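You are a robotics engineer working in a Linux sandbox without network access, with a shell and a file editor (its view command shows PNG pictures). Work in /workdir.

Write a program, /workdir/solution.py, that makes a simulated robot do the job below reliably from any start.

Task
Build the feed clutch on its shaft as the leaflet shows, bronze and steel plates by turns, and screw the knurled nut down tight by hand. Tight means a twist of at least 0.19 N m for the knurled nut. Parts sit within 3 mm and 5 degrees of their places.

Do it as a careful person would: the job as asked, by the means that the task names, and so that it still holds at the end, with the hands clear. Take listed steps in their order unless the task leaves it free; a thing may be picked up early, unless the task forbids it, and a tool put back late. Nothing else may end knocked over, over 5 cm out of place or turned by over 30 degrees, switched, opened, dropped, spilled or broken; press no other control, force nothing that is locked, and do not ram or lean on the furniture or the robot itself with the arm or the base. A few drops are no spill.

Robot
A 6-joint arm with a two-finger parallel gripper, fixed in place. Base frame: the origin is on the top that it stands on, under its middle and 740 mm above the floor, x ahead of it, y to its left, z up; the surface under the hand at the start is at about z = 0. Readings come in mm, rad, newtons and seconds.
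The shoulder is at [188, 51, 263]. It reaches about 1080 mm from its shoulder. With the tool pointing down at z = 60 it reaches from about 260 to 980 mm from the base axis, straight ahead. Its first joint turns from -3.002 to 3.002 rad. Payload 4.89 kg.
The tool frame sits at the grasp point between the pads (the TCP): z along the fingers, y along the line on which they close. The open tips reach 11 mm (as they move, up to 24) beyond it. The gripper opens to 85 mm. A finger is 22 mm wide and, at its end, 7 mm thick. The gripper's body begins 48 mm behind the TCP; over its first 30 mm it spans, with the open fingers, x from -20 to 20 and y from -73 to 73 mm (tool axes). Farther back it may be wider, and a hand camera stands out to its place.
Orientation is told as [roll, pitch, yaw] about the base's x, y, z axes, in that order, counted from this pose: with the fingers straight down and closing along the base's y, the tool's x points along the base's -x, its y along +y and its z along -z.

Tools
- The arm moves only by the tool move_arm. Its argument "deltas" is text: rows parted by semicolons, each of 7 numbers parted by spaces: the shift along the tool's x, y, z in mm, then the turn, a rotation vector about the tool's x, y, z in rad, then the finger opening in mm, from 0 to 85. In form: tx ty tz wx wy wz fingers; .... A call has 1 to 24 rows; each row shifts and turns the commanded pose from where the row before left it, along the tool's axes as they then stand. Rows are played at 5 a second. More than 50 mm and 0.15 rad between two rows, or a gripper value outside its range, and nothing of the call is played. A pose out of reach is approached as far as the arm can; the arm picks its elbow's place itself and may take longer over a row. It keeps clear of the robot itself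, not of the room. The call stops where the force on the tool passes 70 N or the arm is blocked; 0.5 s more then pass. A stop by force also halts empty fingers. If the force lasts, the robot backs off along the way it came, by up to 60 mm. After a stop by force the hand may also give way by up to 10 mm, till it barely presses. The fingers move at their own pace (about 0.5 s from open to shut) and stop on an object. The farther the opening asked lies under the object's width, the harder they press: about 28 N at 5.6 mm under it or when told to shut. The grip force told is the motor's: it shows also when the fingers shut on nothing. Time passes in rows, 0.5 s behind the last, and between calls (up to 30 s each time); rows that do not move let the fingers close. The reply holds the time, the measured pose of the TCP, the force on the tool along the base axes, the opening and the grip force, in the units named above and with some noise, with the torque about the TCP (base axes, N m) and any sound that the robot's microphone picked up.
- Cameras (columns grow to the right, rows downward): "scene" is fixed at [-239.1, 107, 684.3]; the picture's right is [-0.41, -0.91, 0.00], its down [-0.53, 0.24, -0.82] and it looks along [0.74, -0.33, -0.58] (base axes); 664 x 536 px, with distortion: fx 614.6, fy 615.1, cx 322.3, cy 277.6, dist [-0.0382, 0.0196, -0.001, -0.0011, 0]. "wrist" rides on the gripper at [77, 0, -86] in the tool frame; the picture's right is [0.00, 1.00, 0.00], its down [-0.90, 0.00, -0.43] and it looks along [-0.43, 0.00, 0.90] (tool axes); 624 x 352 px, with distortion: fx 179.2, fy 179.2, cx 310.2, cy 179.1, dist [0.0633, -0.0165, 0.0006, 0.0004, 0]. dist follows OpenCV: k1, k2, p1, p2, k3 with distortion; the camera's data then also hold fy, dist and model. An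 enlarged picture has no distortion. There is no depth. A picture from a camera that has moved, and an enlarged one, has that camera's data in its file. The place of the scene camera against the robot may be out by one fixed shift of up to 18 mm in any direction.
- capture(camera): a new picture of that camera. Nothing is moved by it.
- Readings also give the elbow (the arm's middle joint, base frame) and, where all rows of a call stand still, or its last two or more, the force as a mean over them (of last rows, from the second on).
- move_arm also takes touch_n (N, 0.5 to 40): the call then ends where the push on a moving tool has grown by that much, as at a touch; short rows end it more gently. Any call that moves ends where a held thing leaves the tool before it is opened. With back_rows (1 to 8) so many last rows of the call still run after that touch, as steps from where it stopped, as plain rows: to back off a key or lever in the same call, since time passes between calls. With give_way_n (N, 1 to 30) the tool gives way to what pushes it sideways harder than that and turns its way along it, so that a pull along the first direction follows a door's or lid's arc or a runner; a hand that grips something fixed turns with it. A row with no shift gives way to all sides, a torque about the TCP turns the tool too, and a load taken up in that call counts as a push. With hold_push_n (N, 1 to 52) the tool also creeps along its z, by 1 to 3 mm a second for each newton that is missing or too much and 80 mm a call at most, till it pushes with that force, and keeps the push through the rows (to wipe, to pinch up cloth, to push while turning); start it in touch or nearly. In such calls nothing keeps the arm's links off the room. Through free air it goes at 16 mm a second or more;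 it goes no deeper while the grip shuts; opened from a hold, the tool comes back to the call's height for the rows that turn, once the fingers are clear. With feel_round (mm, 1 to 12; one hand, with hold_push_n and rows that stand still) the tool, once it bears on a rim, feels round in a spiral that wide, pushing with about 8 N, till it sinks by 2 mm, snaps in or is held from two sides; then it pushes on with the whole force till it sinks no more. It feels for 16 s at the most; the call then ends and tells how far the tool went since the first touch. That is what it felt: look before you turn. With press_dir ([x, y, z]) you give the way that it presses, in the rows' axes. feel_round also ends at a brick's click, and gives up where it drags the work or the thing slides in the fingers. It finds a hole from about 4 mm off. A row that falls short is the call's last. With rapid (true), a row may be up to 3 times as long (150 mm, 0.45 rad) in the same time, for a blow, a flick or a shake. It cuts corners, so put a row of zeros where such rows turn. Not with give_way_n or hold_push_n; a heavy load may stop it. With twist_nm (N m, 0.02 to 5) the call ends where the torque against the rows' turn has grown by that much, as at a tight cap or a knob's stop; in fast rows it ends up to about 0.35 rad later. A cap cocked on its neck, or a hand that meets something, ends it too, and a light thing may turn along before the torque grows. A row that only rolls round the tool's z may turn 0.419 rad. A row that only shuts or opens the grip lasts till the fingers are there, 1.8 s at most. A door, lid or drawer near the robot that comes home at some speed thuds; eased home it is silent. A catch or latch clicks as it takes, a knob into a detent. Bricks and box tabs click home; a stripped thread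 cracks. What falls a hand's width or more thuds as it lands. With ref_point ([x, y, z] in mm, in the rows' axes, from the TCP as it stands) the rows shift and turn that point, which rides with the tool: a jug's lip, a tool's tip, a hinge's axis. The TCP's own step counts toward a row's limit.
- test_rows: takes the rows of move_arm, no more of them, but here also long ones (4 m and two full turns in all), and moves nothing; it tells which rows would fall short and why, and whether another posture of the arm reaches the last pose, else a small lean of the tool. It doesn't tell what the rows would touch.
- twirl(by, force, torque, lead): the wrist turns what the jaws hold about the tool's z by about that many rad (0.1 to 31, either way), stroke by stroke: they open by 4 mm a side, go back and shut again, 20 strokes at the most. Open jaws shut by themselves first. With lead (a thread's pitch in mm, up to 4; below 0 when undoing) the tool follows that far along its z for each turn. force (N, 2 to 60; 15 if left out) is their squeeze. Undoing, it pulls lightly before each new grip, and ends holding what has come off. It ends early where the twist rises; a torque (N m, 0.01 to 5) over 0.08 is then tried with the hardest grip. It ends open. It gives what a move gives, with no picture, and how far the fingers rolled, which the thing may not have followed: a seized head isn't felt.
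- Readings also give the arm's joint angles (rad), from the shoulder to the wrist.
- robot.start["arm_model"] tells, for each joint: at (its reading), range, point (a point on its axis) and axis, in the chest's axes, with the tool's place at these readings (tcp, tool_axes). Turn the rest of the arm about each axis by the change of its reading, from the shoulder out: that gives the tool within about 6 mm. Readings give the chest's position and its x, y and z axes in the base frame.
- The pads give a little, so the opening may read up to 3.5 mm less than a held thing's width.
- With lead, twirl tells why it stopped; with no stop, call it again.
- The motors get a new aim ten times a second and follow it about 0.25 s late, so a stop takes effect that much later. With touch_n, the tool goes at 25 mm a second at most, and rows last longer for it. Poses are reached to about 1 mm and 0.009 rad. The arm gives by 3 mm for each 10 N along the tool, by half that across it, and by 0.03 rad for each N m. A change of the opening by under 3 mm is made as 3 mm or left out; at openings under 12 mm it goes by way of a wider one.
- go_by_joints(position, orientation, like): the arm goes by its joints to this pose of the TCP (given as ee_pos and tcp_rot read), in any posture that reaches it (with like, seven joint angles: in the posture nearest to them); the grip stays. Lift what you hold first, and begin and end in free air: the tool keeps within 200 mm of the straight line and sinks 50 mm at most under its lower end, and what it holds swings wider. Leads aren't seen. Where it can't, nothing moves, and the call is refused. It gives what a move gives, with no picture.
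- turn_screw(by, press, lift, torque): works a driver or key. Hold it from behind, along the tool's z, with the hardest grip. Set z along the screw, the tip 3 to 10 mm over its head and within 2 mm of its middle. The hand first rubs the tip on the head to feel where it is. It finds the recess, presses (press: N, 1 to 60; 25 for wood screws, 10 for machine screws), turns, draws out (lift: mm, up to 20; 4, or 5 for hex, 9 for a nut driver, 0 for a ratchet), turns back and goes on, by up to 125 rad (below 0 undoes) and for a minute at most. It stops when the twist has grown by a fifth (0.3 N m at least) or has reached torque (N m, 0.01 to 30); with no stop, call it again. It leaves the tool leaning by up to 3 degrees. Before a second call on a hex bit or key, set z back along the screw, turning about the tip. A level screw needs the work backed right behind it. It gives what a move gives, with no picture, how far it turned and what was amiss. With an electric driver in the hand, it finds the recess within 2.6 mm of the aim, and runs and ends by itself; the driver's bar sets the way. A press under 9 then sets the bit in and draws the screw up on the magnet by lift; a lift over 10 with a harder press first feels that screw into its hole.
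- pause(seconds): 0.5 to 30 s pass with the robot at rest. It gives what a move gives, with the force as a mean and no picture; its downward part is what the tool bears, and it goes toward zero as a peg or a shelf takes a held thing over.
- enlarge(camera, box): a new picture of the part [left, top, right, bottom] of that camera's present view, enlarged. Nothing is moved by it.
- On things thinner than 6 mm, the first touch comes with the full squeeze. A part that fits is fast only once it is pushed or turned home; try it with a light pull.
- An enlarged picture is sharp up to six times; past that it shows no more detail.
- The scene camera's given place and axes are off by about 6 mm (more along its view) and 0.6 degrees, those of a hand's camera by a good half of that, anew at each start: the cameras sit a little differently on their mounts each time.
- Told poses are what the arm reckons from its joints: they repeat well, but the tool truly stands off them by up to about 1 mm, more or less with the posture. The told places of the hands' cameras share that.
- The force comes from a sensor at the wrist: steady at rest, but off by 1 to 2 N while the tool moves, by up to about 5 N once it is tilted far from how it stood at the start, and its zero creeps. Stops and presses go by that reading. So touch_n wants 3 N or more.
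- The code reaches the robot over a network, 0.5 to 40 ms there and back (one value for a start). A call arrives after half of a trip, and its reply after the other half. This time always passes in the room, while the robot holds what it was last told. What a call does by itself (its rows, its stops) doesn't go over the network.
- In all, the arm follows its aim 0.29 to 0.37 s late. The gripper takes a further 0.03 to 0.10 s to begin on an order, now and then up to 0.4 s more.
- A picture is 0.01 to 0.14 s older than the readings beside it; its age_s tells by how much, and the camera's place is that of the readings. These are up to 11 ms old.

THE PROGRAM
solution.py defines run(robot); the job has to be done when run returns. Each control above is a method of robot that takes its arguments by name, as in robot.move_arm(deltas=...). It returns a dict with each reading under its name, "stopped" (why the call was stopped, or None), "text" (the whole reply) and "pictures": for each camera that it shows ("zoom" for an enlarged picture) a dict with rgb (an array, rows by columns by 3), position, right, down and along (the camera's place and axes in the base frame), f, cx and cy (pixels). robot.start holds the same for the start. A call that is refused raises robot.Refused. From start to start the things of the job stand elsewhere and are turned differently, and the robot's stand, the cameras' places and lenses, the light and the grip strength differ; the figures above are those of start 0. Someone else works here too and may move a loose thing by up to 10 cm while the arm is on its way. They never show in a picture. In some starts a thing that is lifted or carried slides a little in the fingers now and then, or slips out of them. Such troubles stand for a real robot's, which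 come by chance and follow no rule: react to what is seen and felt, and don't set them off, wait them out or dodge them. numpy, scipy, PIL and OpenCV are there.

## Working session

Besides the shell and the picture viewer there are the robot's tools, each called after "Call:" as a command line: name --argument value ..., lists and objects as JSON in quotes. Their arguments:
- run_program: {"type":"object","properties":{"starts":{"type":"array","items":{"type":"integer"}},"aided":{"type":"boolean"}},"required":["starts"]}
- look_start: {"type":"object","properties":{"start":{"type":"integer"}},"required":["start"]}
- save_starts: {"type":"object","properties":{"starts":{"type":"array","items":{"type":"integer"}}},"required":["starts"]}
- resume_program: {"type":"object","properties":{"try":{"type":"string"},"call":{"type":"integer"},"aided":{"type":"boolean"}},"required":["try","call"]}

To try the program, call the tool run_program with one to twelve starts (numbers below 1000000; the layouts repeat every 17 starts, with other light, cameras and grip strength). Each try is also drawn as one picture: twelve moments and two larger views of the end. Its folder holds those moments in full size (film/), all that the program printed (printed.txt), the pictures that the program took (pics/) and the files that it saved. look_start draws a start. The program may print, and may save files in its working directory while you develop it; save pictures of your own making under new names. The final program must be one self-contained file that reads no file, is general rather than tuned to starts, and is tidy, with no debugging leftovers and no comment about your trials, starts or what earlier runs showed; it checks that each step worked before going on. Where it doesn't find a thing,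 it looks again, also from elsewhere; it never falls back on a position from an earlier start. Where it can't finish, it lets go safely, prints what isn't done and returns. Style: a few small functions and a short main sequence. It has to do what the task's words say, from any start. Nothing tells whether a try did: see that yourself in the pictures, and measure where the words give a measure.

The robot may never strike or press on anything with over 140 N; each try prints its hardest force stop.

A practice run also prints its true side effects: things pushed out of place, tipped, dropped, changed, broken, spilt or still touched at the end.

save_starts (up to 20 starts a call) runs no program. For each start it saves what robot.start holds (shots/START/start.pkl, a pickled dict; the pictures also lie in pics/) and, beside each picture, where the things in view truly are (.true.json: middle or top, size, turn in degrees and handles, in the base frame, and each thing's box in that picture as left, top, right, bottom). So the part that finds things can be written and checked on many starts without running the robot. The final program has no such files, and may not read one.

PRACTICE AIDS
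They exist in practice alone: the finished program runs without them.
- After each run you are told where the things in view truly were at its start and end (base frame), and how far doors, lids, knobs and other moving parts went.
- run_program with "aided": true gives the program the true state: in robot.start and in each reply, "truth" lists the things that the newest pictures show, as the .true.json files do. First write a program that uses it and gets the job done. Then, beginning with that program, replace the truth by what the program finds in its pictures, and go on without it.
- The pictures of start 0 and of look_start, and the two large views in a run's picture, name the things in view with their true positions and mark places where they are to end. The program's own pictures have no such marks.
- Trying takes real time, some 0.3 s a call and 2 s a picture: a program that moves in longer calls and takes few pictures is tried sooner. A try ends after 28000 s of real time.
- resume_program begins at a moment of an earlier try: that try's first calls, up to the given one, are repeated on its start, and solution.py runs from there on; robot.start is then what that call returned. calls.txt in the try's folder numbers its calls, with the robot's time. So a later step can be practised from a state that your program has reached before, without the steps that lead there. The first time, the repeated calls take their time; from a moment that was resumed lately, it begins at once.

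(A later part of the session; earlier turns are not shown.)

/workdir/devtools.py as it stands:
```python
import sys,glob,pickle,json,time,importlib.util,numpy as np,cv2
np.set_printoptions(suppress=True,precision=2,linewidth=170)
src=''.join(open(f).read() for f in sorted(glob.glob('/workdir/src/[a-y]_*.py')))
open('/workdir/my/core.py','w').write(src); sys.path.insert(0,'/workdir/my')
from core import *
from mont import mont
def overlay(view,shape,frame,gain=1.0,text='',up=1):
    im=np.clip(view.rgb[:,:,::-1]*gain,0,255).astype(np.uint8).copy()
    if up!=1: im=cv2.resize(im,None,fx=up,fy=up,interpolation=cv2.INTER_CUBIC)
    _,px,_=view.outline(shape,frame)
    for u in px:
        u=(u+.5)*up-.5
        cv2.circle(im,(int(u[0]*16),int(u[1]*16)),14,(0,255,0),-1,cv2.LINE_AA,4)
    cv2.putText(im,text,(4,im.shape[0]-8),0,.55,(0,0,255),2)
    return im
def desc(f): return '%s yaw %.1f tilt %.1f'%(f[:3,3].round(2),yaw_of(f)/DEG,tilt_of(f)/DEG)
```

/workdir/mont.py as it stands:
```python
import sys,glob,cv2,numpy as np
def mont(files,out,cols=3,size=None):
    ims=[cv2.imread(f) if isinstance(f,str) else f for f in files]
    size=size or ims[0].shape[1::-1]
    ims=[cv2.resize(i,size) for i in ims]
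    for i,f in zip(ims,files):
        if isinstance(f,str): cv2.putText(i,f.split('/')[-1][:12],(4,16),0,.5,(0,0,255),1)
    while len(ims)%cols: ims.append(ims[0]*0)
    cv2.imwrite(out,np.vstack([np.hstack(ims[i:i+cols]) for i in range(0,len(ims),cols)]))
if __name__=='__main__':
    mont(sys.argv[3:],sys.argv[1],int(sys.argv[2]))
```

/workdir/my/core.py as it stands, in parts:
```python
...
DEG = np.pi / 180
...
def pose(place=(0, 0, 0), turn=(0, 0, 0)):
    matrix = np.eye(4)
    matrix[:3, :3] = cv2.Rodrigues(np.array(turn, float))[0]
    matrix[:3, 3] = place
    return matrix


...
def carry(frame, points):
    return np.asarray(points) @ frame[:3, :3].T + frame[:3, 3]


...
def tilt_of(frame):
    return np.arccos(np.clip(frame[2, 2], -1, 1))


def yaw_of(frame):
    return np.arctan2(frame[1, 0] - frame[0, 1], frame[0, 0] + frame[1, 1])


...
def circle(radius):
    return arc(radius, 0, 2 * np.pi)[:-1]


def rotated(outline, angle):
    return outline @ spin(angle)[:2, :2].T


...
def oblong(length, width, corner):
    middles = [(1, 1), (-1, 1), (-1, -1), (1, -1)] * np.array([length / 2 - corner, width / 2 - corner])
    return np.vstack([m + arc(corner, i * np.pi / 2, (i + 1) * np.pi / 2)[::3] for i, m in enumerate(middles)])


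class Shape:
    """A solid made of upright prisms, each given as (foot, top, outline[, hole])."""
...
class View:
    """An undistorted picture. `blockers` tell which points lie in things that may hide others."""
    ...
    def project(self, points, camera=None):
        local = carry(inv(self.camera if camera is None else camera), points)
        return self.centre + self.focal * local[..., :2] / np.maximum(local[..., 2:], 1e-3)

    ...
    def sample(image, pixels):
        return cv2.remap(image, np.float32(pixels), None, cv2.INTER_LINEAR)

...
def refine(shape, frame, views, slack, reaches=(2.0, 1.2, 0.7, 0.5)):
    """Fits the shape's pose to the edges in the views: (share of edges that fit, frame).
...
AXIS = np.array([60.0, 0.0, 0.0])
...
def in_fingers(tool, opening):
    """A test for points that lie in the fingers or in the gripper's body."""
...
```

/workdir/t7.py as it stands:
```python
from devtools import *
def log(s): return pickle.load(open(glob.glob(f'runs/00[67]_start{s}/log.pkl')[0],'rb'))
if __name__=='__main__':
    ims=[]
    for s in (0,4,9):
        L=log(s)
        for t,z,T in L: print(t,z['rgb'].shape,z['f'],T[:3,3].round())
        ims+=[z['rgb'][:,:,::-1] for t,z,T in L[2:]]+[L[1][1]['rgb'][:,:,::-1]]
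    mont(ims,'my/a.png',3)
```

View /workdir/my/a.png

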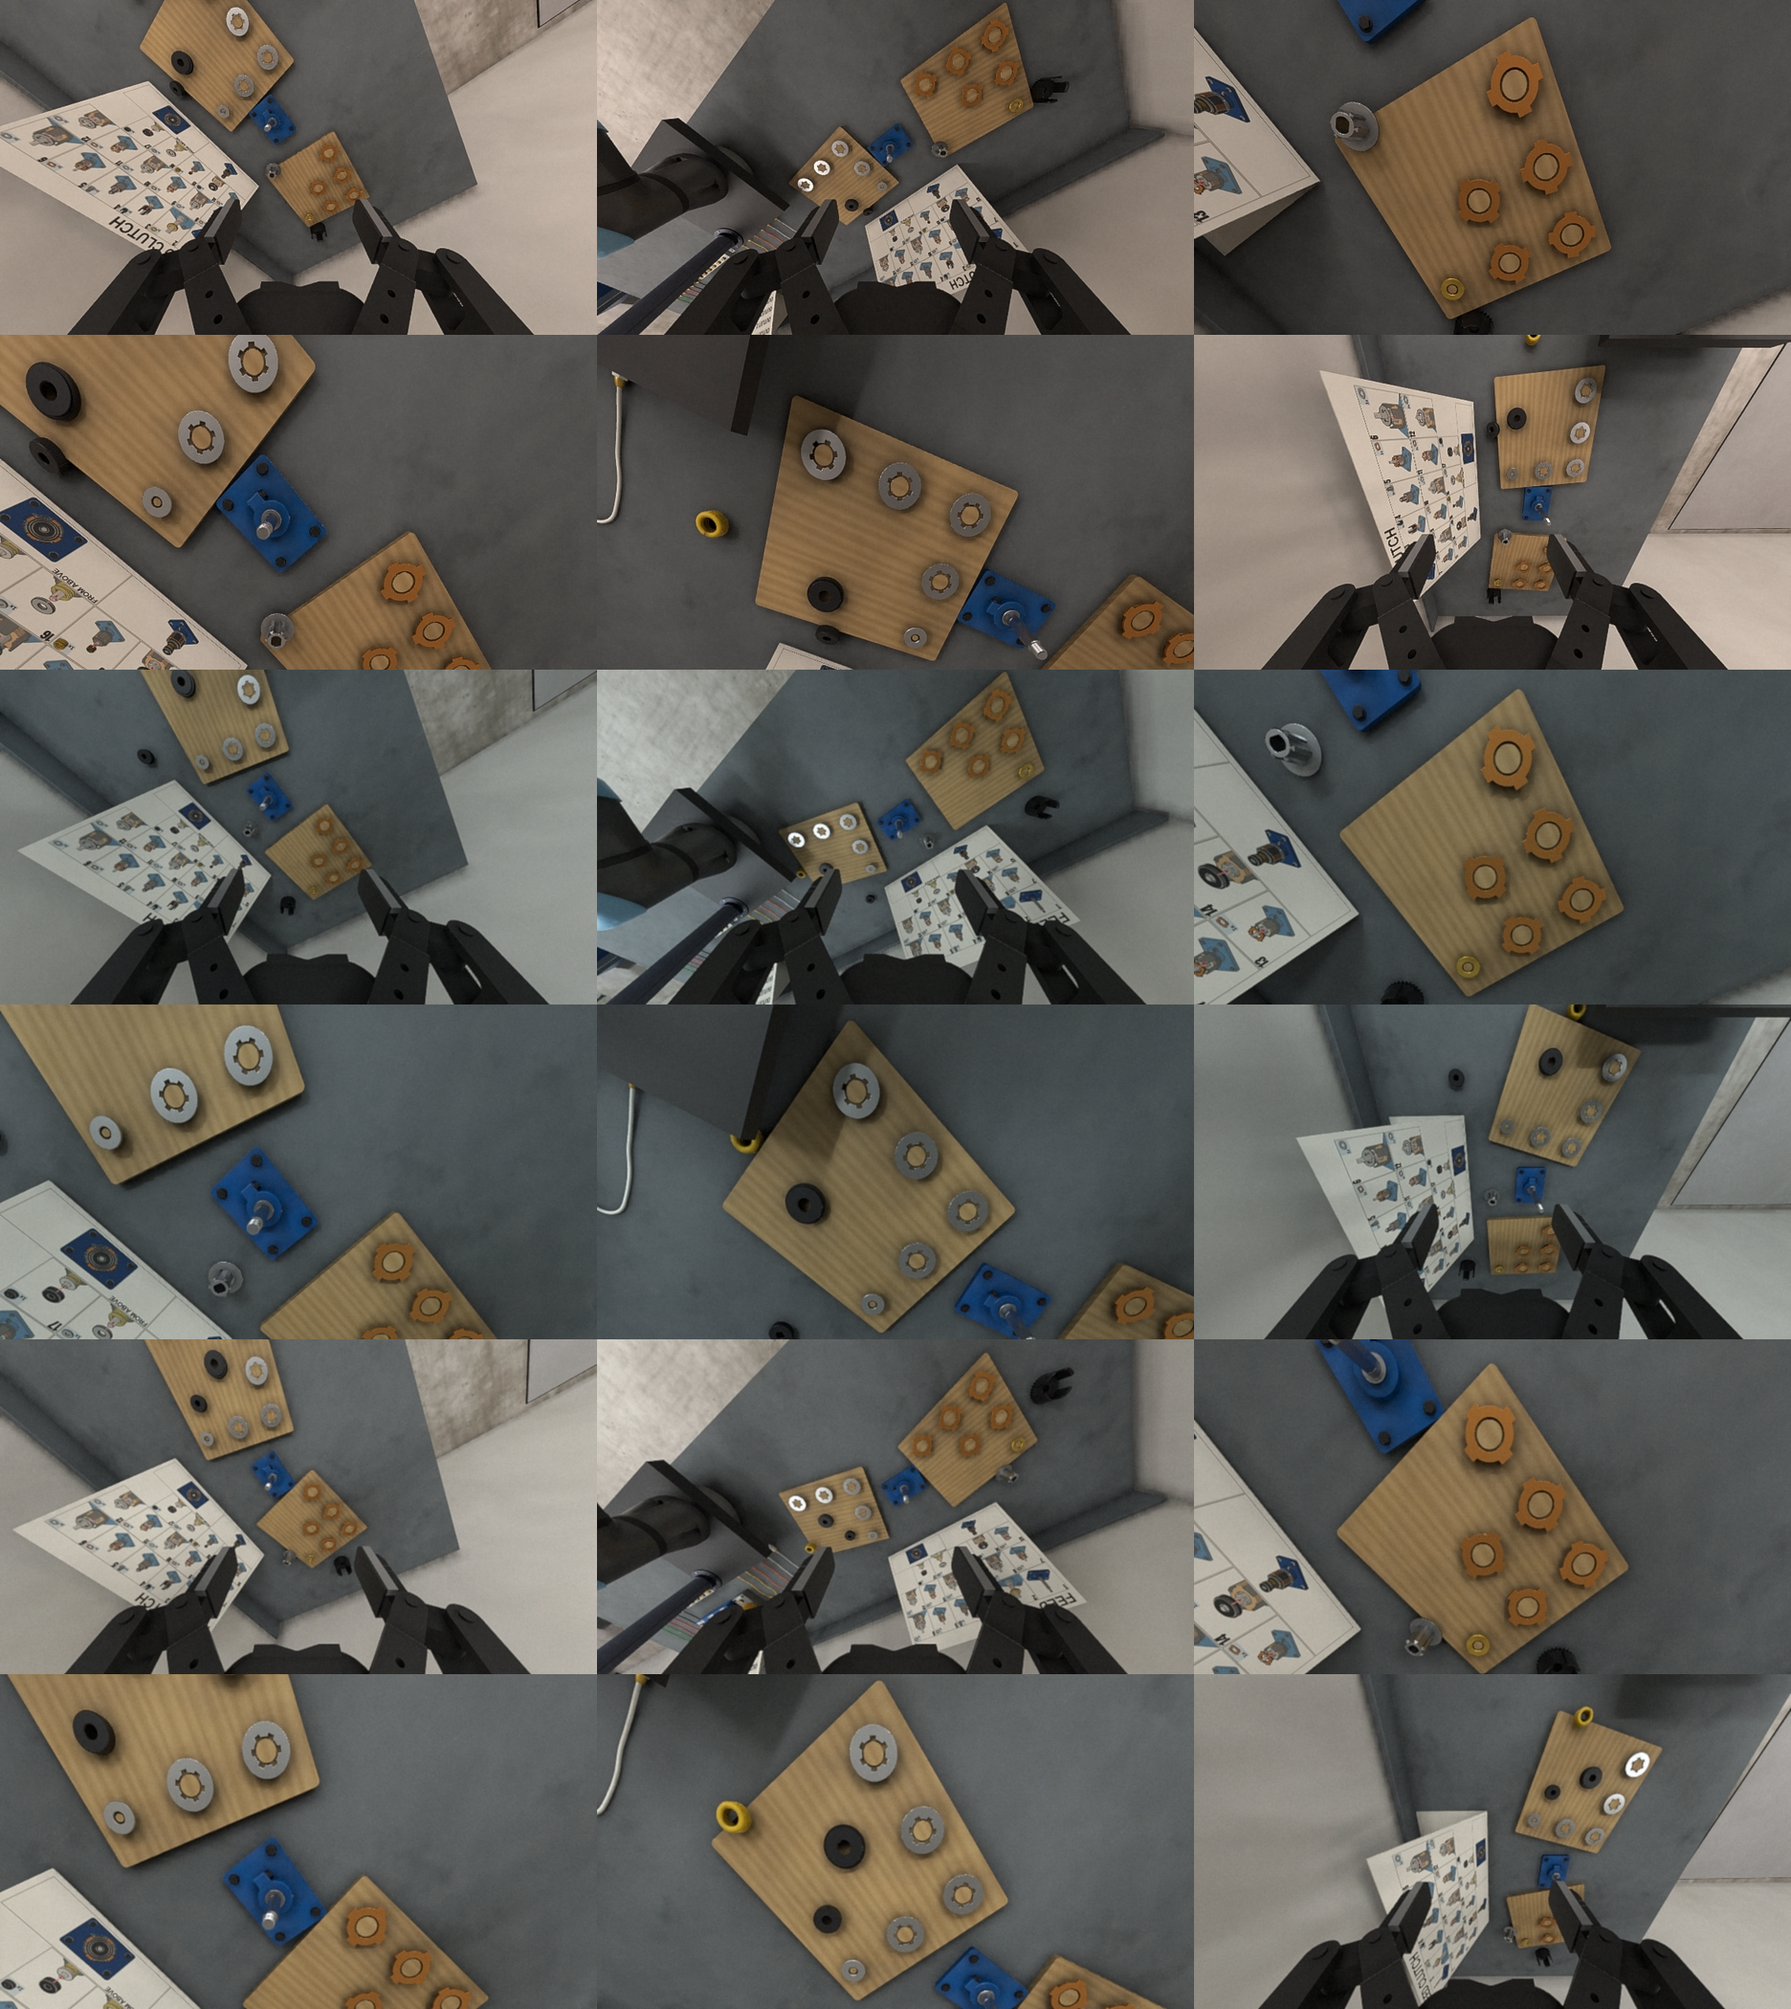

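```bash
cd /workdir && cat > t8.py <<'E'
from devtools import *
from t7 import log
def truth(s):
    T=[]
    for f in glob.glob(f'shots/{s}/pics/*.true.json'):
        J=json.load(open(f)); J=J if isinstance(J,list) else J.get('things',J)
        for t in J:
            if not any(u['name']==t['name'] and norm(np.subtract(u['centre'],t['centre']))<3 for u in T): T.append(t)
    return T
if __name__=='__main__':
  ims=[]
  for s in range(17):
    L=log(s); C=L[2][2][:2,3]
    xs=C[0]+np.arange(-700,700,3.); ys=C[1]-60+np.arange(480,-480,-3.)
    P=np.stack([*np.meshgrid(xs,ys),np.full((len(ys),len(xs)),14.)],-1)
    acc=np.zeros(P.shape);w=np.zeros(P.shape[:2])+1e-9
    for t,z,T in L[2:]:
        v=View(z); px=v.project(P); d=carry(inv(v.camera),P)[...,2]
        ok=(px>0).all(-1)&(px<v.size-1).all(-1)&(d>0)
        if t=='over': ok&=(px[...,1]<200)
        ww=ok*(v.focal/np.maximum(d,1))**12
        acc+=v.sample(v.rgb,px)*ww[...,None];w+=ww
    im=np.uint8(np.clip(acc/w[...,None]*1.3,0,255))[:,:,::-1].copy(); cv2.putText(im,str(s),(4,16),0,.6,(0,0,255),2)
    ims.append(im)
  mont(ims,'my/a.png',4)
  print(truth(0)[0],[len(truth(s)) for s in range(17)])
E
ls shots/0 shots/0/pics; python3 t8.py
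```

```text
shots/0:
pics
start.pkl

shots/0/pics:
000_scene.json
000_scene.png
000_scene.true.json
000_wrist.json
000_wrist.png
000_wrist.true.json
{'name': 'thrust ring', 'centre': [864.0, -394.0, 26.0], 'size': [34.0, 34.0, 4.0], 'yaw': 175.0, 'tilt': 0, 'foot_top_z': [24.0, 28.0], 'box': [315, 258, 324, 266]} [16, 16, 16, 16, 16, 16, 16, 16, 16, 16, 16, 16, 16, 16, 16, 16, 16]
```

View /workdir/my/a.png

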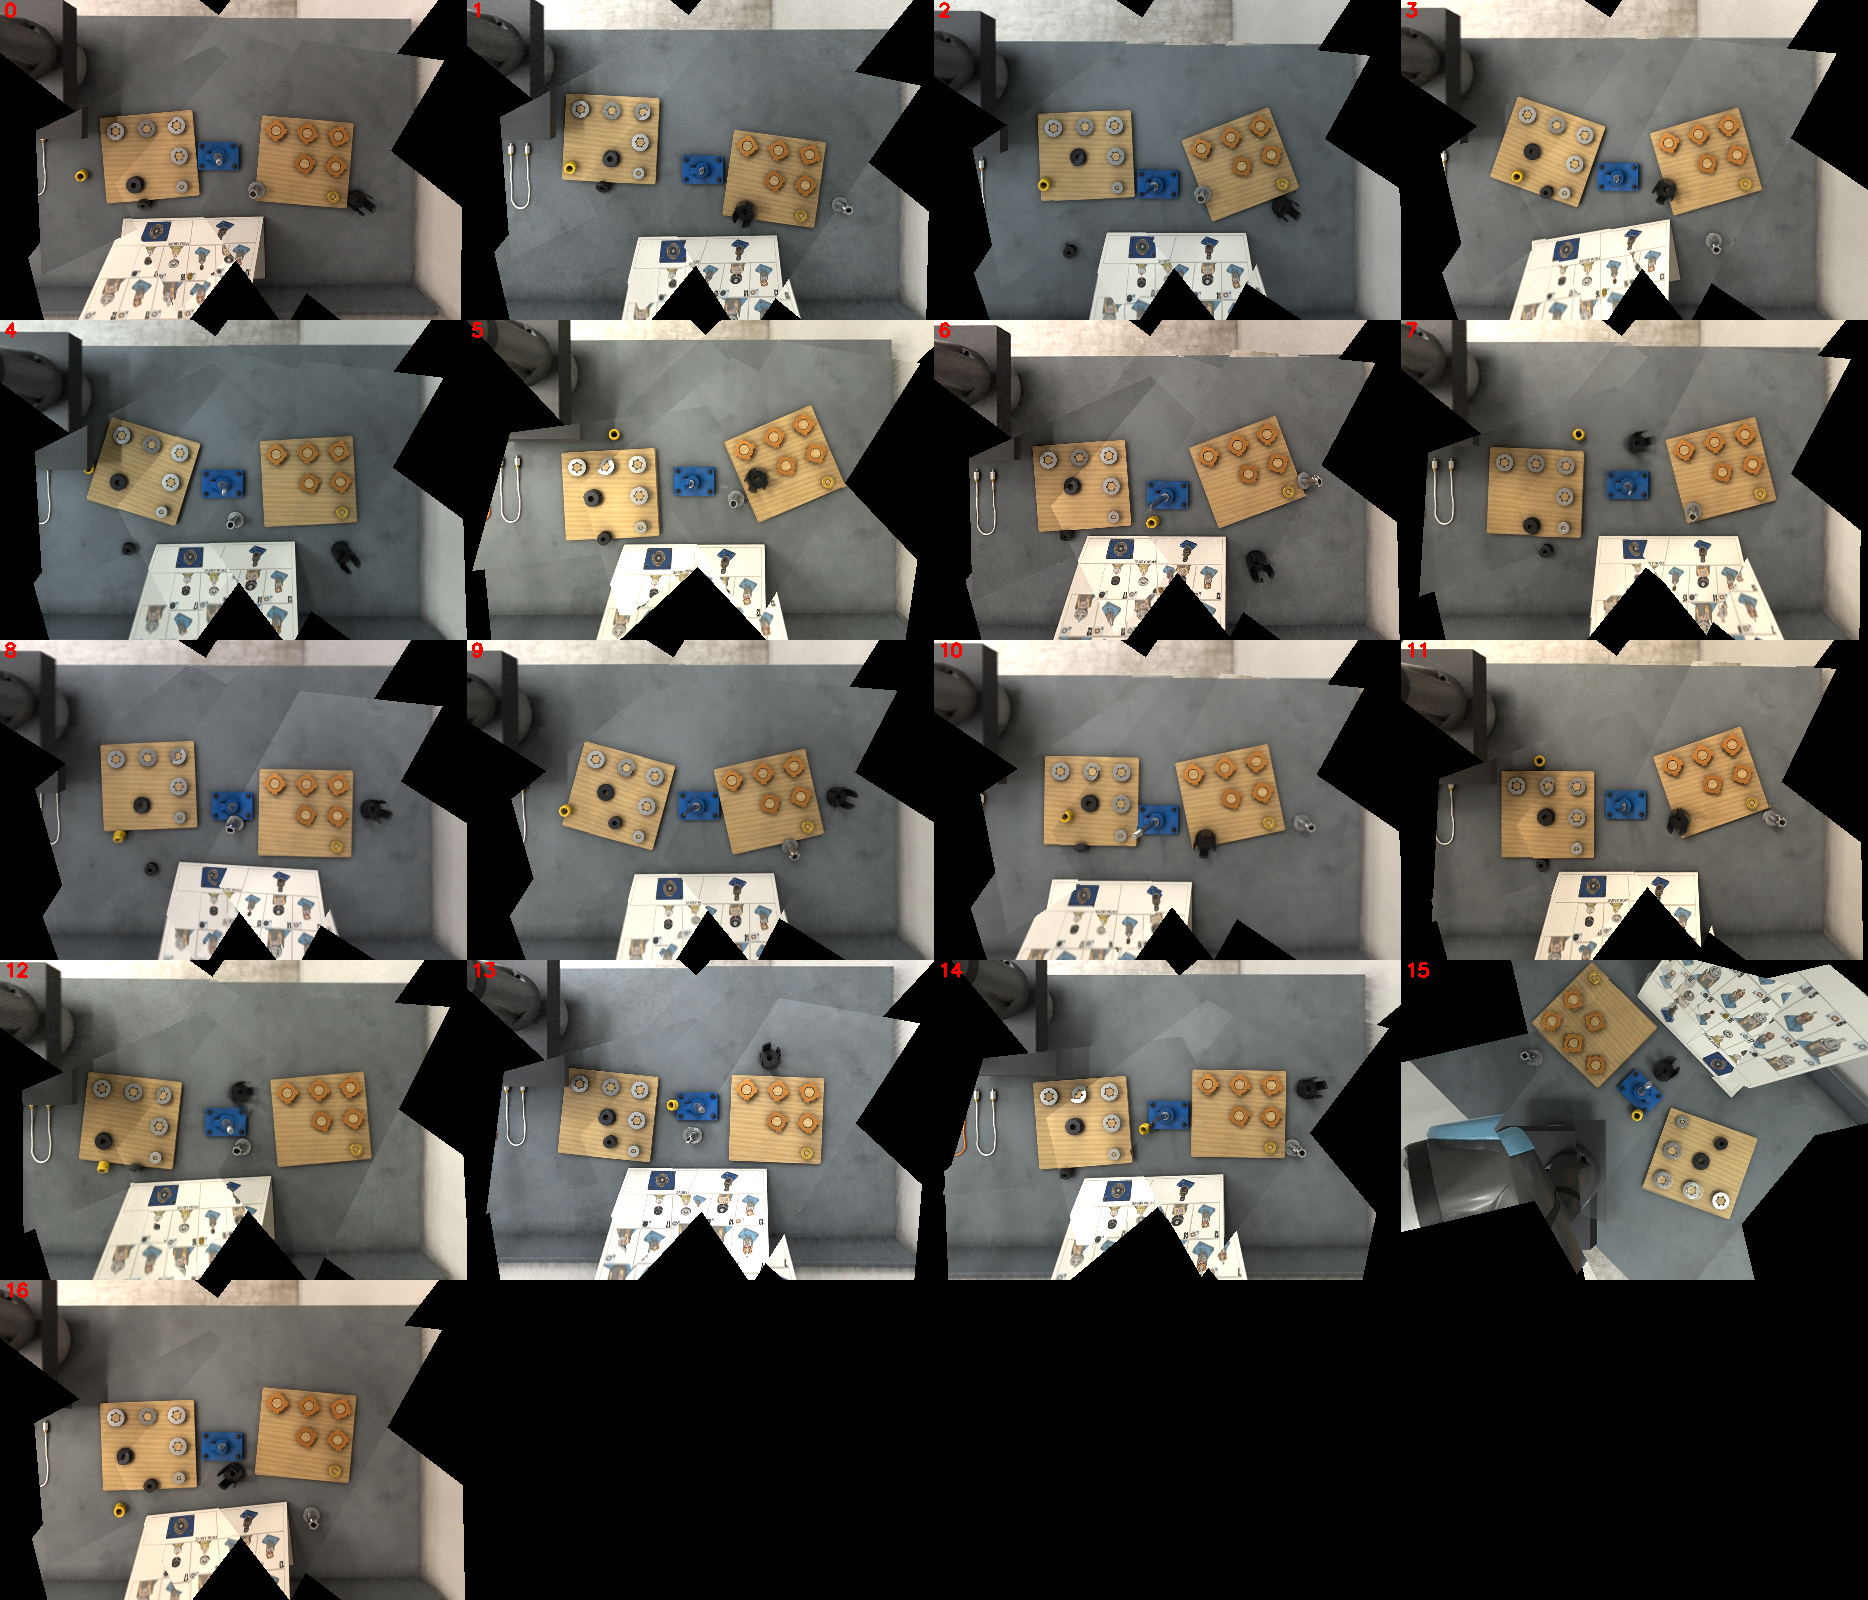

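```bash
cd /workdir && cat > t9.py <<'E'
from devtools import *
from t7 import log
from t8 import truth
R={'thrust ring':13,'clutch drum':20,'splined hub':20,'lugged bronze plate':21,'splined steel plate':21,'pressure plate':16,'clutch spring':13,'spring collar':12,'knurled nut':12}
out={}
for s in range(17):
    T=truth(s)
    for t,z,tool in log(s)[4:]:
        v=View(z); lg=np.log(cv2.GaussianBlur(v.rgb,(0,0),.7)+8); f=np.stack([lg.mean(2),lg[...,0]-lg[...,1],lg[...,1]-lg[...,2]],-1)
        warm=f[...,1]+f[...,2]
        tab=np.median(f[(np.abs(warm)<.22)].reshape(-1,3),0); wood=np.median(f[warm>tab[1]+tab[2]+.35],0)
        out.setdefault('wood abs',[]).append(wood);out.setdefault('table abs',[]).append(tab);out.setdefault('table',[]).append(tab-wood)
        out.setdefault('blue',[]).append(np.median(f[warm<-.6],0)-wood if (warm<-.6).sum()>500 else [np.nan]*3)
        for u in T:
            if u['name'] not in R: continue
            c=np.array(u['centre']); c[2]=u['foot_top_z'][1] if u['size'][2]<16 else c[2]
            px=v.project(c+np.c_[circle(R[u['name']]),np.zeros(61)])
            if (px>3).all() and (px<v.size-3).all():
                out.setdefault(u['name'],[]).append(np.median(v.sample(f,px[None])[0],0)-wood)
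for k,a in out.items():
    a=np.array(a); print('%-22s'%k,len(a),*[np.nanpercentile(a[:,i],[0,10,50,90,100]) for i in range(3)])
E
python3 t9.py
```

```text
Traceback (most recent call last):
  File "/workdir/t9.py", line 17, in <module>
    px=v.project(c+np.c_[circle(R[u['name']]),np.zeros(61)])
                   ~~~~~^^^^^^^^^^^^^^^^^^^^^^^^^^^^^^^^^^^
ValueError: all the input array dimensions except for the concatenation axis must match exactly, but along dimension 0, the array at index 0 has size 60 and the array at index 1 has size 61
```

```bash
cd /workdir && sed -i 's/np.zeros(61)/np.zeros(60)/' t9.py && python3 t9.py
```

```text
wood abs               51 [4.52 4.56 4.71 4.82 4.93] [0.12 0.14 0.19 0.24 0.25] [0.32 0.33 0.37 0.42 0.42]
table abs              51 [4.25 4.39 4.53 4.64 4.76] [-0.09 -0.07 -0.02  0.02  0.04] [-0.02 -0.02  0.02  0.06  0.07]
table                  51 [-0.32 -0.24 -0.18 -0.13 -0.07] [-0.22 -0.22 -0.21 -0.2  -0.2 ] [-0.36 -0.36 -0.35 -0.34 -0.33]
blue                   51 [-0.66 -0.63 -0.58 -0.5  -0.43] [-0.87 -0.85 -0.82 -0.76 -0.73] [-0.83 -0.82 -0.81 -0.8  -0.79]
thrust ring            16 [-0.35 -0.24 -0.19 -0.14 -0.13] [0.01 0.01 0.02 0.02 0.03] [0.18 0.23 0.36 0.41 0.44]
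splined hub            17 [-0.38 -0.36 -0.25 -0.11 -0.09] [-0.22 -0.19 -0.18 -0.17 -0.11] [-0.35 -0.34 -0.32 -0.31 -0.23]
lugged bronze plate    129 [-0.38 -0.34 -0.27 -0.15 -0.06] [0.13 0.19 0.22 0.23 0.25] [0.16 0.27 0.31 0.34 0.35]
splined steel plate    99 [-0.29 -0.12 -0.03  0.24  0.83] [-0.2  -0.18 -0.16 -0.15 -0.09] [-0.36 -0.33 -0.31 -0.29 -0.2 ]
pressure plate         23 [-1.05 -1.02 -0.97 -0.69 -0.56] [-0.18 -0.18 -0.16 -0.16 -0.14] [-0.37 -0.36 -0.35 -0.34 -0.33]
spring collar          35 [-0.23 -0.06  0.06  0.2   0.88] [-0.2  -0.17 -0.15 -0.1  -0.04] [-0.36 -0.31 -0.3  -0.23 -0.12]
knurled nut            24 [-1.05 -1.04 -0.89 -0.57 -0.43] [-0.22 -0.2  -0.18 -0.16 -0.11] [-0.36 -0.35 -0.34 -0.32 -0.24]
clutch spring          22 [-0.77 -0.6  -0.35 -0.11  0.02] [-0.05 -0.01  0.02  0.04  0.05] [0.09 0.48 0.7  0.83 0.95]
clutch drum            20 [-1.57 -1.48 -1.32 -1.1  -0.96] [-0.21 -0.2  -0.18 -0.15 -0.11] [-0.37 -0.37 -0.36 -0.34 -0.31]
```

```bash
cd /workdir && cat > src/e_plan.py <<'E'

# ------------------------------------------------------ the bench from above

WOOD_TINT = np.array([0.21, 0.35])
BLUE_TINT = np.array([-0.61, -0.46])


def shades(rgb):
    """Lightness, red over green and green over blue, all as logarithms."""
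    red, green, blue = np.moveaxis(np.log(rgb + 8), -1, 0)
    return np.stack([(red + green + blue) / 3, red - green, green - blue], -1)


def likeness(colours, tint, spread):
    return np.exp(-(((colours[..., 1:] - tint) / spread) ** 2).sum(-1)).astype(np.float32)


class Plan:
    """A square grid on a level plane, on which pictures are seen as from straight above."""

    def __init__(self, centre, half, cell, z):
        steps = np.arange(-half, half + cell, cell)
        x, y = np.meshgrid(centre[0] + steps, centre[1] + steps)
        self.points, self.cell = np.stack([x, y, np.full(x.shape, z)], -1), cell

    def paint(self, view):
        """The view's shades with the grey bench as zero, and where it has any."""
        pixels = view.project(self.points)
        seen = ((pixels > 1) & (pixels < view.size - 2)).all(-1)
        colours = shades(view.sample(cv2.GaussianBlur(view.rgb, (0, 0), 0.7), pixels))
        grey = seen & (np.abs(colours[..., 1] + colours[..., 2]) < 0.22)
        if grey.sum() < 100:
            return colours * 0, grey
        return (colours - np.median(colours[grey], 0)) * seen[..., None], seen

    def blend(self, views, feature):
        """A feature of the shades, averaged over the views with more weight on the nearer ones."""
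        total, weights = 0, 1e-12
        for view in views:
            colours, seen = self.paint(view)
            weight = seen * (500 / norm(self.points - view.camera[:3, 3], axis=-1)) ** 4
            total, weights = total + weight * feature(colours), weights + weight
        return np.float32(total / weights)

    def kernel_axes(self, half, angle=0.0):
        steps = np.arange(-int(half / self.cell), int(half / self.cell) + 1) * self.cell
        return np.moveaxis(rotated(np.stack(np.meshgrid(steps, steps), -1), -angle), -1, 0)

    @staticmethod
    def stands_out(values, inside, around):
        return cv2.filter2D(values, -1, np.float32(inside / inside.sum() - around / around.sum()))

    def peaks(self, scores, least, apart):
        """The cells with the best scores, best first and some way apart."""
        scores, cells = scores.copy(), []
        while scores.max() > least and len(cells) < 12:
            cells.append(np.unravel_index(scores.argmax(), scores.shape))
            scores[norm(self.points - self.points[cells[-1]], axis=-1) < apart] = least
        return cells

    def oblongs(self, values, length, width, least, open_back=False):
        """Frames of oblongs in which the values exceed those round them, and their scores."""
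        angles = np.arange(0, 360 if open_back else 180, 3) * DEG
        scores = []
        for angle in angles:
            x, y = self.kernel_axes(np.hypot(length, width) / 2 + 35, angle)
            beyond = np.maximum(np.abs(x) - length / 2, np.abs(y) - width / 2)
            around = (beyond > 0) & (beyond < 25) & ((y < 0) | (not open_back))
            scores.append(self.stands_out(values, beyond <= 0, around))
        best, turn = np.max(scores, 0), angles[np.argmax(scores, 0)]
        return [(best[cell], pose((*self.points[cell][:2], 0), (0, 0, turn[cell])))
                for cell in self.peaks(best, least, max(length, width))]


def woody(colours):
    return likeness(colours, WOOD_TINT * 1.15, 0.25)


def stand_guesses(views):
    """Poses of blue plates, those amid wood and away from white paper first."""
    plan = Plan(AXIS, 1100, 6, 12)
    wood = cv2.GaussianBlur(plan.blend(views, woody), (0, 0), 200 / plan.cell)
    paper = cv2.blur(plan.blend(views, lambda colours: colours[..., 0] > 0.4), (25, 25))
    blue = plan.blend(views, lambda colours: likeness(colours, BLUE_TINT, 0.4))
    return [frame for _, frame in plan.oblongs(blue * np.sqrt(wood / wood.max()) * (1 - paper), 120, 84, 0.1)]
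E
cat > t10.py <<'E'
from devtools import *
from t7 import log
for s in range(17):
    st=pickle.load(open(f'shots/{s}/start.pkl','rb'))
    t=time.time(); g=stand_guesses([View(p) for p in st['pictures'].values()]); t=time.time()-t
    V=[View(z) for _,z,_ in log(s)[2:]]
    g2=stand_guesses(V)
    plan=Plan(g2[0][:3,3],700,4,14)
    B=plan.oblongs(plan.blend(V,woody),280,260,.3)
    plan=Plan(g2[0][:3,3],500,4,0)
    Lf=plan.oblongs(plan.blend(V,lambda c:np.clip(c[...,0]/.5,0,1)),420,60,.3,True)
    f=lambda x:'(%d %d %d)'%(*x[:2,3],yaw_of(x)/DEG)
    print(s,'%.1f'%t,*map(f,g),'|',*map(f,g2),'|',*['%.2f'%a+f(b) for a,b in B],'|',*['%.2f'%a+f(b) for a,b in Lf])
E
python3 t10.py
```

```text
0 0.5 (514 -284 174) | (520 -272 0) | 0.72(776 -292 174) 0.68(316 -276 6) | 0.88(976 176 0) 0.72(444 -492 180) 0.66(288 184 0) 0.38(100 -736 -120)
1 0.5 (568 -326 0) | (568 -326 0) | 0.73(784 -354 171) 0.68(296 -234 177) | 0.83(1000 130 0) 0.76(292 130 0) 0.75(588 -562 180)
2 0.4 (568 -350 0) (538 -584 99) | (568 -326 0) | 0.73(816 -266 21) 0.67(352 -238 3) | 0.81(1012 130 0) 0.75(68 138 0) 0.70(624 -510 180) 0.64(488 134 0) 0.39(344 -826 -96) 0.39(948 -778 114)
3 0.5 (562 -326 0) | (568 -320 174) | 0.73(836 -276 14) 0.66(360 -244 162) | 0.81(292 132 0) 0.78(1032 132 0) 0.74(516 -520 -171) 0.38(220 -820 -111)
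4 0.4 (520 -272 0) | (526 -272 0) | 0.76(782 -264 3) 0.66(290 -236 162) | 0.88(978 184 0) 0.73(534 -484 180) 0.73(278 180 0) 0.31(218 -764 -114)
5 0.5 (466 -332 168) | (472 -326 0) | 0.68(740 -270 24) 0.65(220 -362 3) | 0.84(916 138 0) 0.79(284 138 0) 0.72(472 -550 180) 0.37(-28 -478 0)
6 0.5 (568 -338 0) | (568 -320 0) | 0.75(808 -252 21) 0.68(312 -296 3) | 0.76(1008 136 0) 0.75(296 132 0) 0.74(536 -484 180) 0.47(252 -796 -93)
7 0.5 (562 -350 0) (298 -56 9) | (562 -326 6) (-1040 22 0) | 0.70(846 -286 14) 0.69(290 -350 177) | 0.75(1006 122 0) 0.67(690 -518 180) 0.53(278 134 0) 0.41(1002 -802 99)
8 0.5 (616 -278 0) (1162 -1100 0) | (622 -272 0) | 0.76(838 -296 0) 0.68(370 -216 3) | 0.78(1058 180 0) 0.75(666 -492 177) 0.56(282 180 0) 0.34(986 -768 114)
9 0.4 (616 -278 6) | (622 -278 0) | 0.74(830 -266 12) 0.66(382 -246 165) | 0.79(1050 182 0) 0.72(642 -518 180) 0.56(122 182 0) 0.55(542 182 0)
10 0.5 (568 -326 6) | (568 -326 0) | 0.70(780 -254 12) 0.66(364 -266 0) | 0.69(452 -546 180) 0.66(1012 134 0) 0.56(76 142 0) 0.51(496 138 0) 0.43(132 -822 -105)
11 0.4 (508 -284 0) (40 -152 9) | (514 -272 0) | 0.71(282 -300 0) 0.71(774 -204 21) | 0.72(522 -508 180) 0.66(958 184 0) 0.41(262 184 -3)
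12 0.4 (568 -290 0) | (568 -278 0) | 0.73(852 -270 6) 0.66(284 -274 174) | 0.80(1008 174 0) 0.70(488 -486 -177) 0.49(572 178 0) 0.41(68 190 0) 0.37(184 -778 -99)
13 0.4 (514 -296 156) | (520 -272 0) | 0.74(756 -308 177) 0.67(252 -296 174) | 0.82(964 188 0) 0.73(520 -492 180) 0.51(284 180 0) 0.33(200 -768 -114)
14 0.4 (460 -332 171) | (466 -320 0) | 0.77(678 -320 0) 0.66(210 -348 3) | 0.84(902 136 0) 0.72(422 -540 180) 0.70(278 136 0) 0.36(98 -808 -117) 0.30(86 -284 -84)
15 0.4 (274 190 156) | (256 202 135) | 0.77(116 406 135) 0.63(432 -6 159) | 0.70(408 370 -48) 0.32(384 -102 -18) 0.30(-244 -126 180)
16 0.5 (574 -326 0) (-374 -392 168) (952 -896 171) | (574 -326 0) | 0.73(822 -294 174) 0.66(354 -326 0) | 0.87(1022 130 0) 0.86(74 130 0) 0.73(550 -554 -174) 0.70(494 130 0)
```

```bash
cd /workdir && cat > t10.py <<'E'
from devtools import *
from t7 import log
t=time.time();BOARD=Shape((0,14,oblong(280,260,6)));SHEET=Shape((0,1,oblong(420,297,1)));print(time.time()-t)
ims=[]
for s in range(17):
    V=[View(z,blockers=[in_fingers(T,85)]) for _,z,T in log(s)[1:]]
    g2=stand_guesses(V[1:])
    plan=Plan(g2[0][:3,3],700,4,14)
    B=plan.oblongs(plan.blend(V[1:],woody),280,260,.3)
    plan=Plan(g2[0][:3,3],500,4,0)
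    Lf=plan.oblongs(plan.blend(V[1:],lambda c:np.clip(c[...,0]/.5,0,1)),420,60,.5,True)
    lf=min((b for a,b in Lf),key=lambda f:norm((f-g2[0])[:3,3]))
    res=[refine(SHEET,lf@pose((0,-30,0),(a*DEG,0,0))@pose((0,148.5,0)),V,[20,20,5,.3,.3,.3],(16,10,6,4,3)) for a in (55,62,69)]
    sc,f=max(res,key=lambda r:r[0])
    print(s,['%.2f %.1f'%(a,tilt_of(b)/DEG) for a,b in res],carry(f,[0,-148.5,0]).round(),carry(lf,[0,-30,0]).round(),*['| %.2f '%r[0]+desc(r[1]) for r in [refine(BOARD,b,V[1:],[9,9,2,.003,.003,.1],(8,5,3,2)) for a,b in B]])
    if s in(0,3,15): ims+=[overlay(v,SHEET,f) for v in V[:3]]
mont(ims,'my/a.png',3)
E
python3 t10.py
```

```text
0.030898571014404297
0 ['0.24 57.3', '0.27 60.8', '0.22 69.5'] [ 444. -467.   -0.] [ 444. -462.    0.] | 0.35 [ 779.15 -292.43   -3.84] yaw 175.1 tilt 0.1 | 0.32 [ 313.2  -277.13   -2.79] yaw 5.1 tilt 0.0
1 ['0.16 55.9', '0.28 60.2', '0.18 62.7'] [ 585. -532.    4.] [ 588. -532.    0.] | 0.24 [ 784.88 -352.62   -2.63] yaw 172.0 tilt 0.0 | 0.37 [ 294.25 -234.25   -0.91] yaw 177.2 tilt 0.0
2 ['0.27 48.8', '0.33 59.3', '0.33 59.4'] [ 622. -473.   11.] [ 624. -480.    0.] | 0.22 [ 814.87 -265.66    0.76] yaw 21.0 tilt 0.1 | 0.35 [ 351.76 -238.25    2.09] yaw 2.6 tilt 0.0
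3 ['0.35 59.6', '0.35 59.9', '0.22 64.7'] [ 517. -491.   -3.] [ 511. -490.    0.] | 0.23 [ 834.91 -274.87   -3.5 ] yaw 16.3 tilt 0.1 | 0.42 [ 358.59 -245.84   -3.68] yaw 160.7 tilt 0.0
4 ['0.17 53.1', '0.16 59.5', '0.15 71.3'] [ 534. -455.    5.] [ 534. -454.    0.] | 0.29 [ 783.76 -264.68   -0.84] yaw 3.0 tilt 0.1 | 0.30 [ 287.56 -235.23   -0.55] yaw 162.8 tilt 0.1
5 ['0.19 55.1', '0.26 60.2', '0.19 68.0'] [ 472. -517.    5.] [ 472. -520.    0.] | 0.27 [ 742.89 -267.77   -1.11] yaw 23.0 tilt 0.1 | 0.28 [ 218.4  -362.18    3.19] yaw 3.1 tilt 0.1
6 ['0.34 60.5', '0.24 61.1', '0.32 60.5'] [ 535. -454.   -2.] [ 536. -454.    0.] | 0.23 [ 808.98 -251.52   -0.85] yaw 20.6 tilt 0.0 | 0.35 [ 312.55 -295.68   -2.42] yaw 4.4 tilt 0.1
7 ['0.28 53.9', '0.18 63.0', '0.21 67.6'] [ 686. -488.    4.] [ 690. -488.    0.] | 0.28 [ 847.37 -284.32   -1.98] yaw 14.5 tilt 0.1 | 0.25 [ 288.32 -354.14   -0.84] yaw 177.8 tilt 0.0
8 ['0.21 59.5', '0.19 59.7', '0.19 61.8'] [ 668. -463.    1.] [ 668. -462.    0.] | 0.28 [ 840.71 -297.46    1.47] yaw -1.1 tilt 0.1 | 0.33 [ 370.5  -216.7     0.83] yaw 2.4 tilt 0.0
9 ['0.16 56.4', '0.25 60.5', '0.14 66.6'] [ 637. -484.    6.] [ 642. -488.    0.] | 0.23 [ 830.36 -263.14    2.01] yaw 12.9 tilt 0.1 | 0.28 [ 382.23 -245.93    2.69] yaw 164.8 tilt 0.0
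10 ['0.18 55.7', '0.19 61.1', '0.17 71.4'] [ 453. -516.    2.] [ 452. -516.    0.] | 0.21 [ 778.89 -252.85    1.3 ] yaw 11.7 tilt 0.1 | 0.21 [ 363.11 -265.02   -0.3 ] yaw -0.8 tilt 0.0
11 ['0.27 49.7', '0.27 58.3', '0.22 60.9'] [ 522. -477.   10.] [ 522. -478.    0.] | 0.21 [ 282.96 -299.59   -0.83] yaw -0.1 tilt 0.1 | 0.25 [ 771.76 -204.13   -0.39] yaw 19.1 tilt 0.0
12 ['0.31 48.8', '0.34 60.5', '0.23 65.8'] [ 494. -453.   11.] [ 486. -456.    0.] | 0.19 [ 851.47 -268.81   -1.66] yaw 5.0 tilt 0.1 | 0.29 [ 282.1  -272.74    4.41] yaw 173.7 tilt 0.0
13 ['0.20 57.2', '0.22 59.7', '0.19 69.2'] [ 518. -463.    2.] [ 520. -462.    0.] | 0.24 [ 757.8  -310.03   -2.91] yaw 177.8 tilt 0.0 | 0.38 [ 251.84 -297.14   -3.07] yaw 174.0 tilt 0.1
14 ['0.25 56.3', '0.27 60.1', '0.15 70.6'] [ 421. -512.    4.] [ 422. -510.    0.] | 0.33 [ 677.72 -318.74    2.61] yaw -1.0 tilt 0.1 | 0.34 [ 210.48 -345.27    3.5 ] yaw 4.1 tilt 0.1
15 ['0.24 58.7', '0.28 59.3', '0.26 62.0'] [390. 346.   6.] [386. 350.   0.] | 0.31 [117.53 406.63  -1.58] yaw 135.2 tilt 0.0 | 0.12 [433.04  -5.88  -1.81] yaw 159.2 tilt 0.0
16 ['0.22 58.7', '0.28 60.9', '0.27 61.0'] [ 556. -517.    9.] [ 547. -524.    0.] | 0.26 [ 822.01 -293.64    3.8 ] yaw 174.7 tilt 0.1 | 0.34 [ 351.57 -324.04    4.72] yaw 2.1 tilt 0.0
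```

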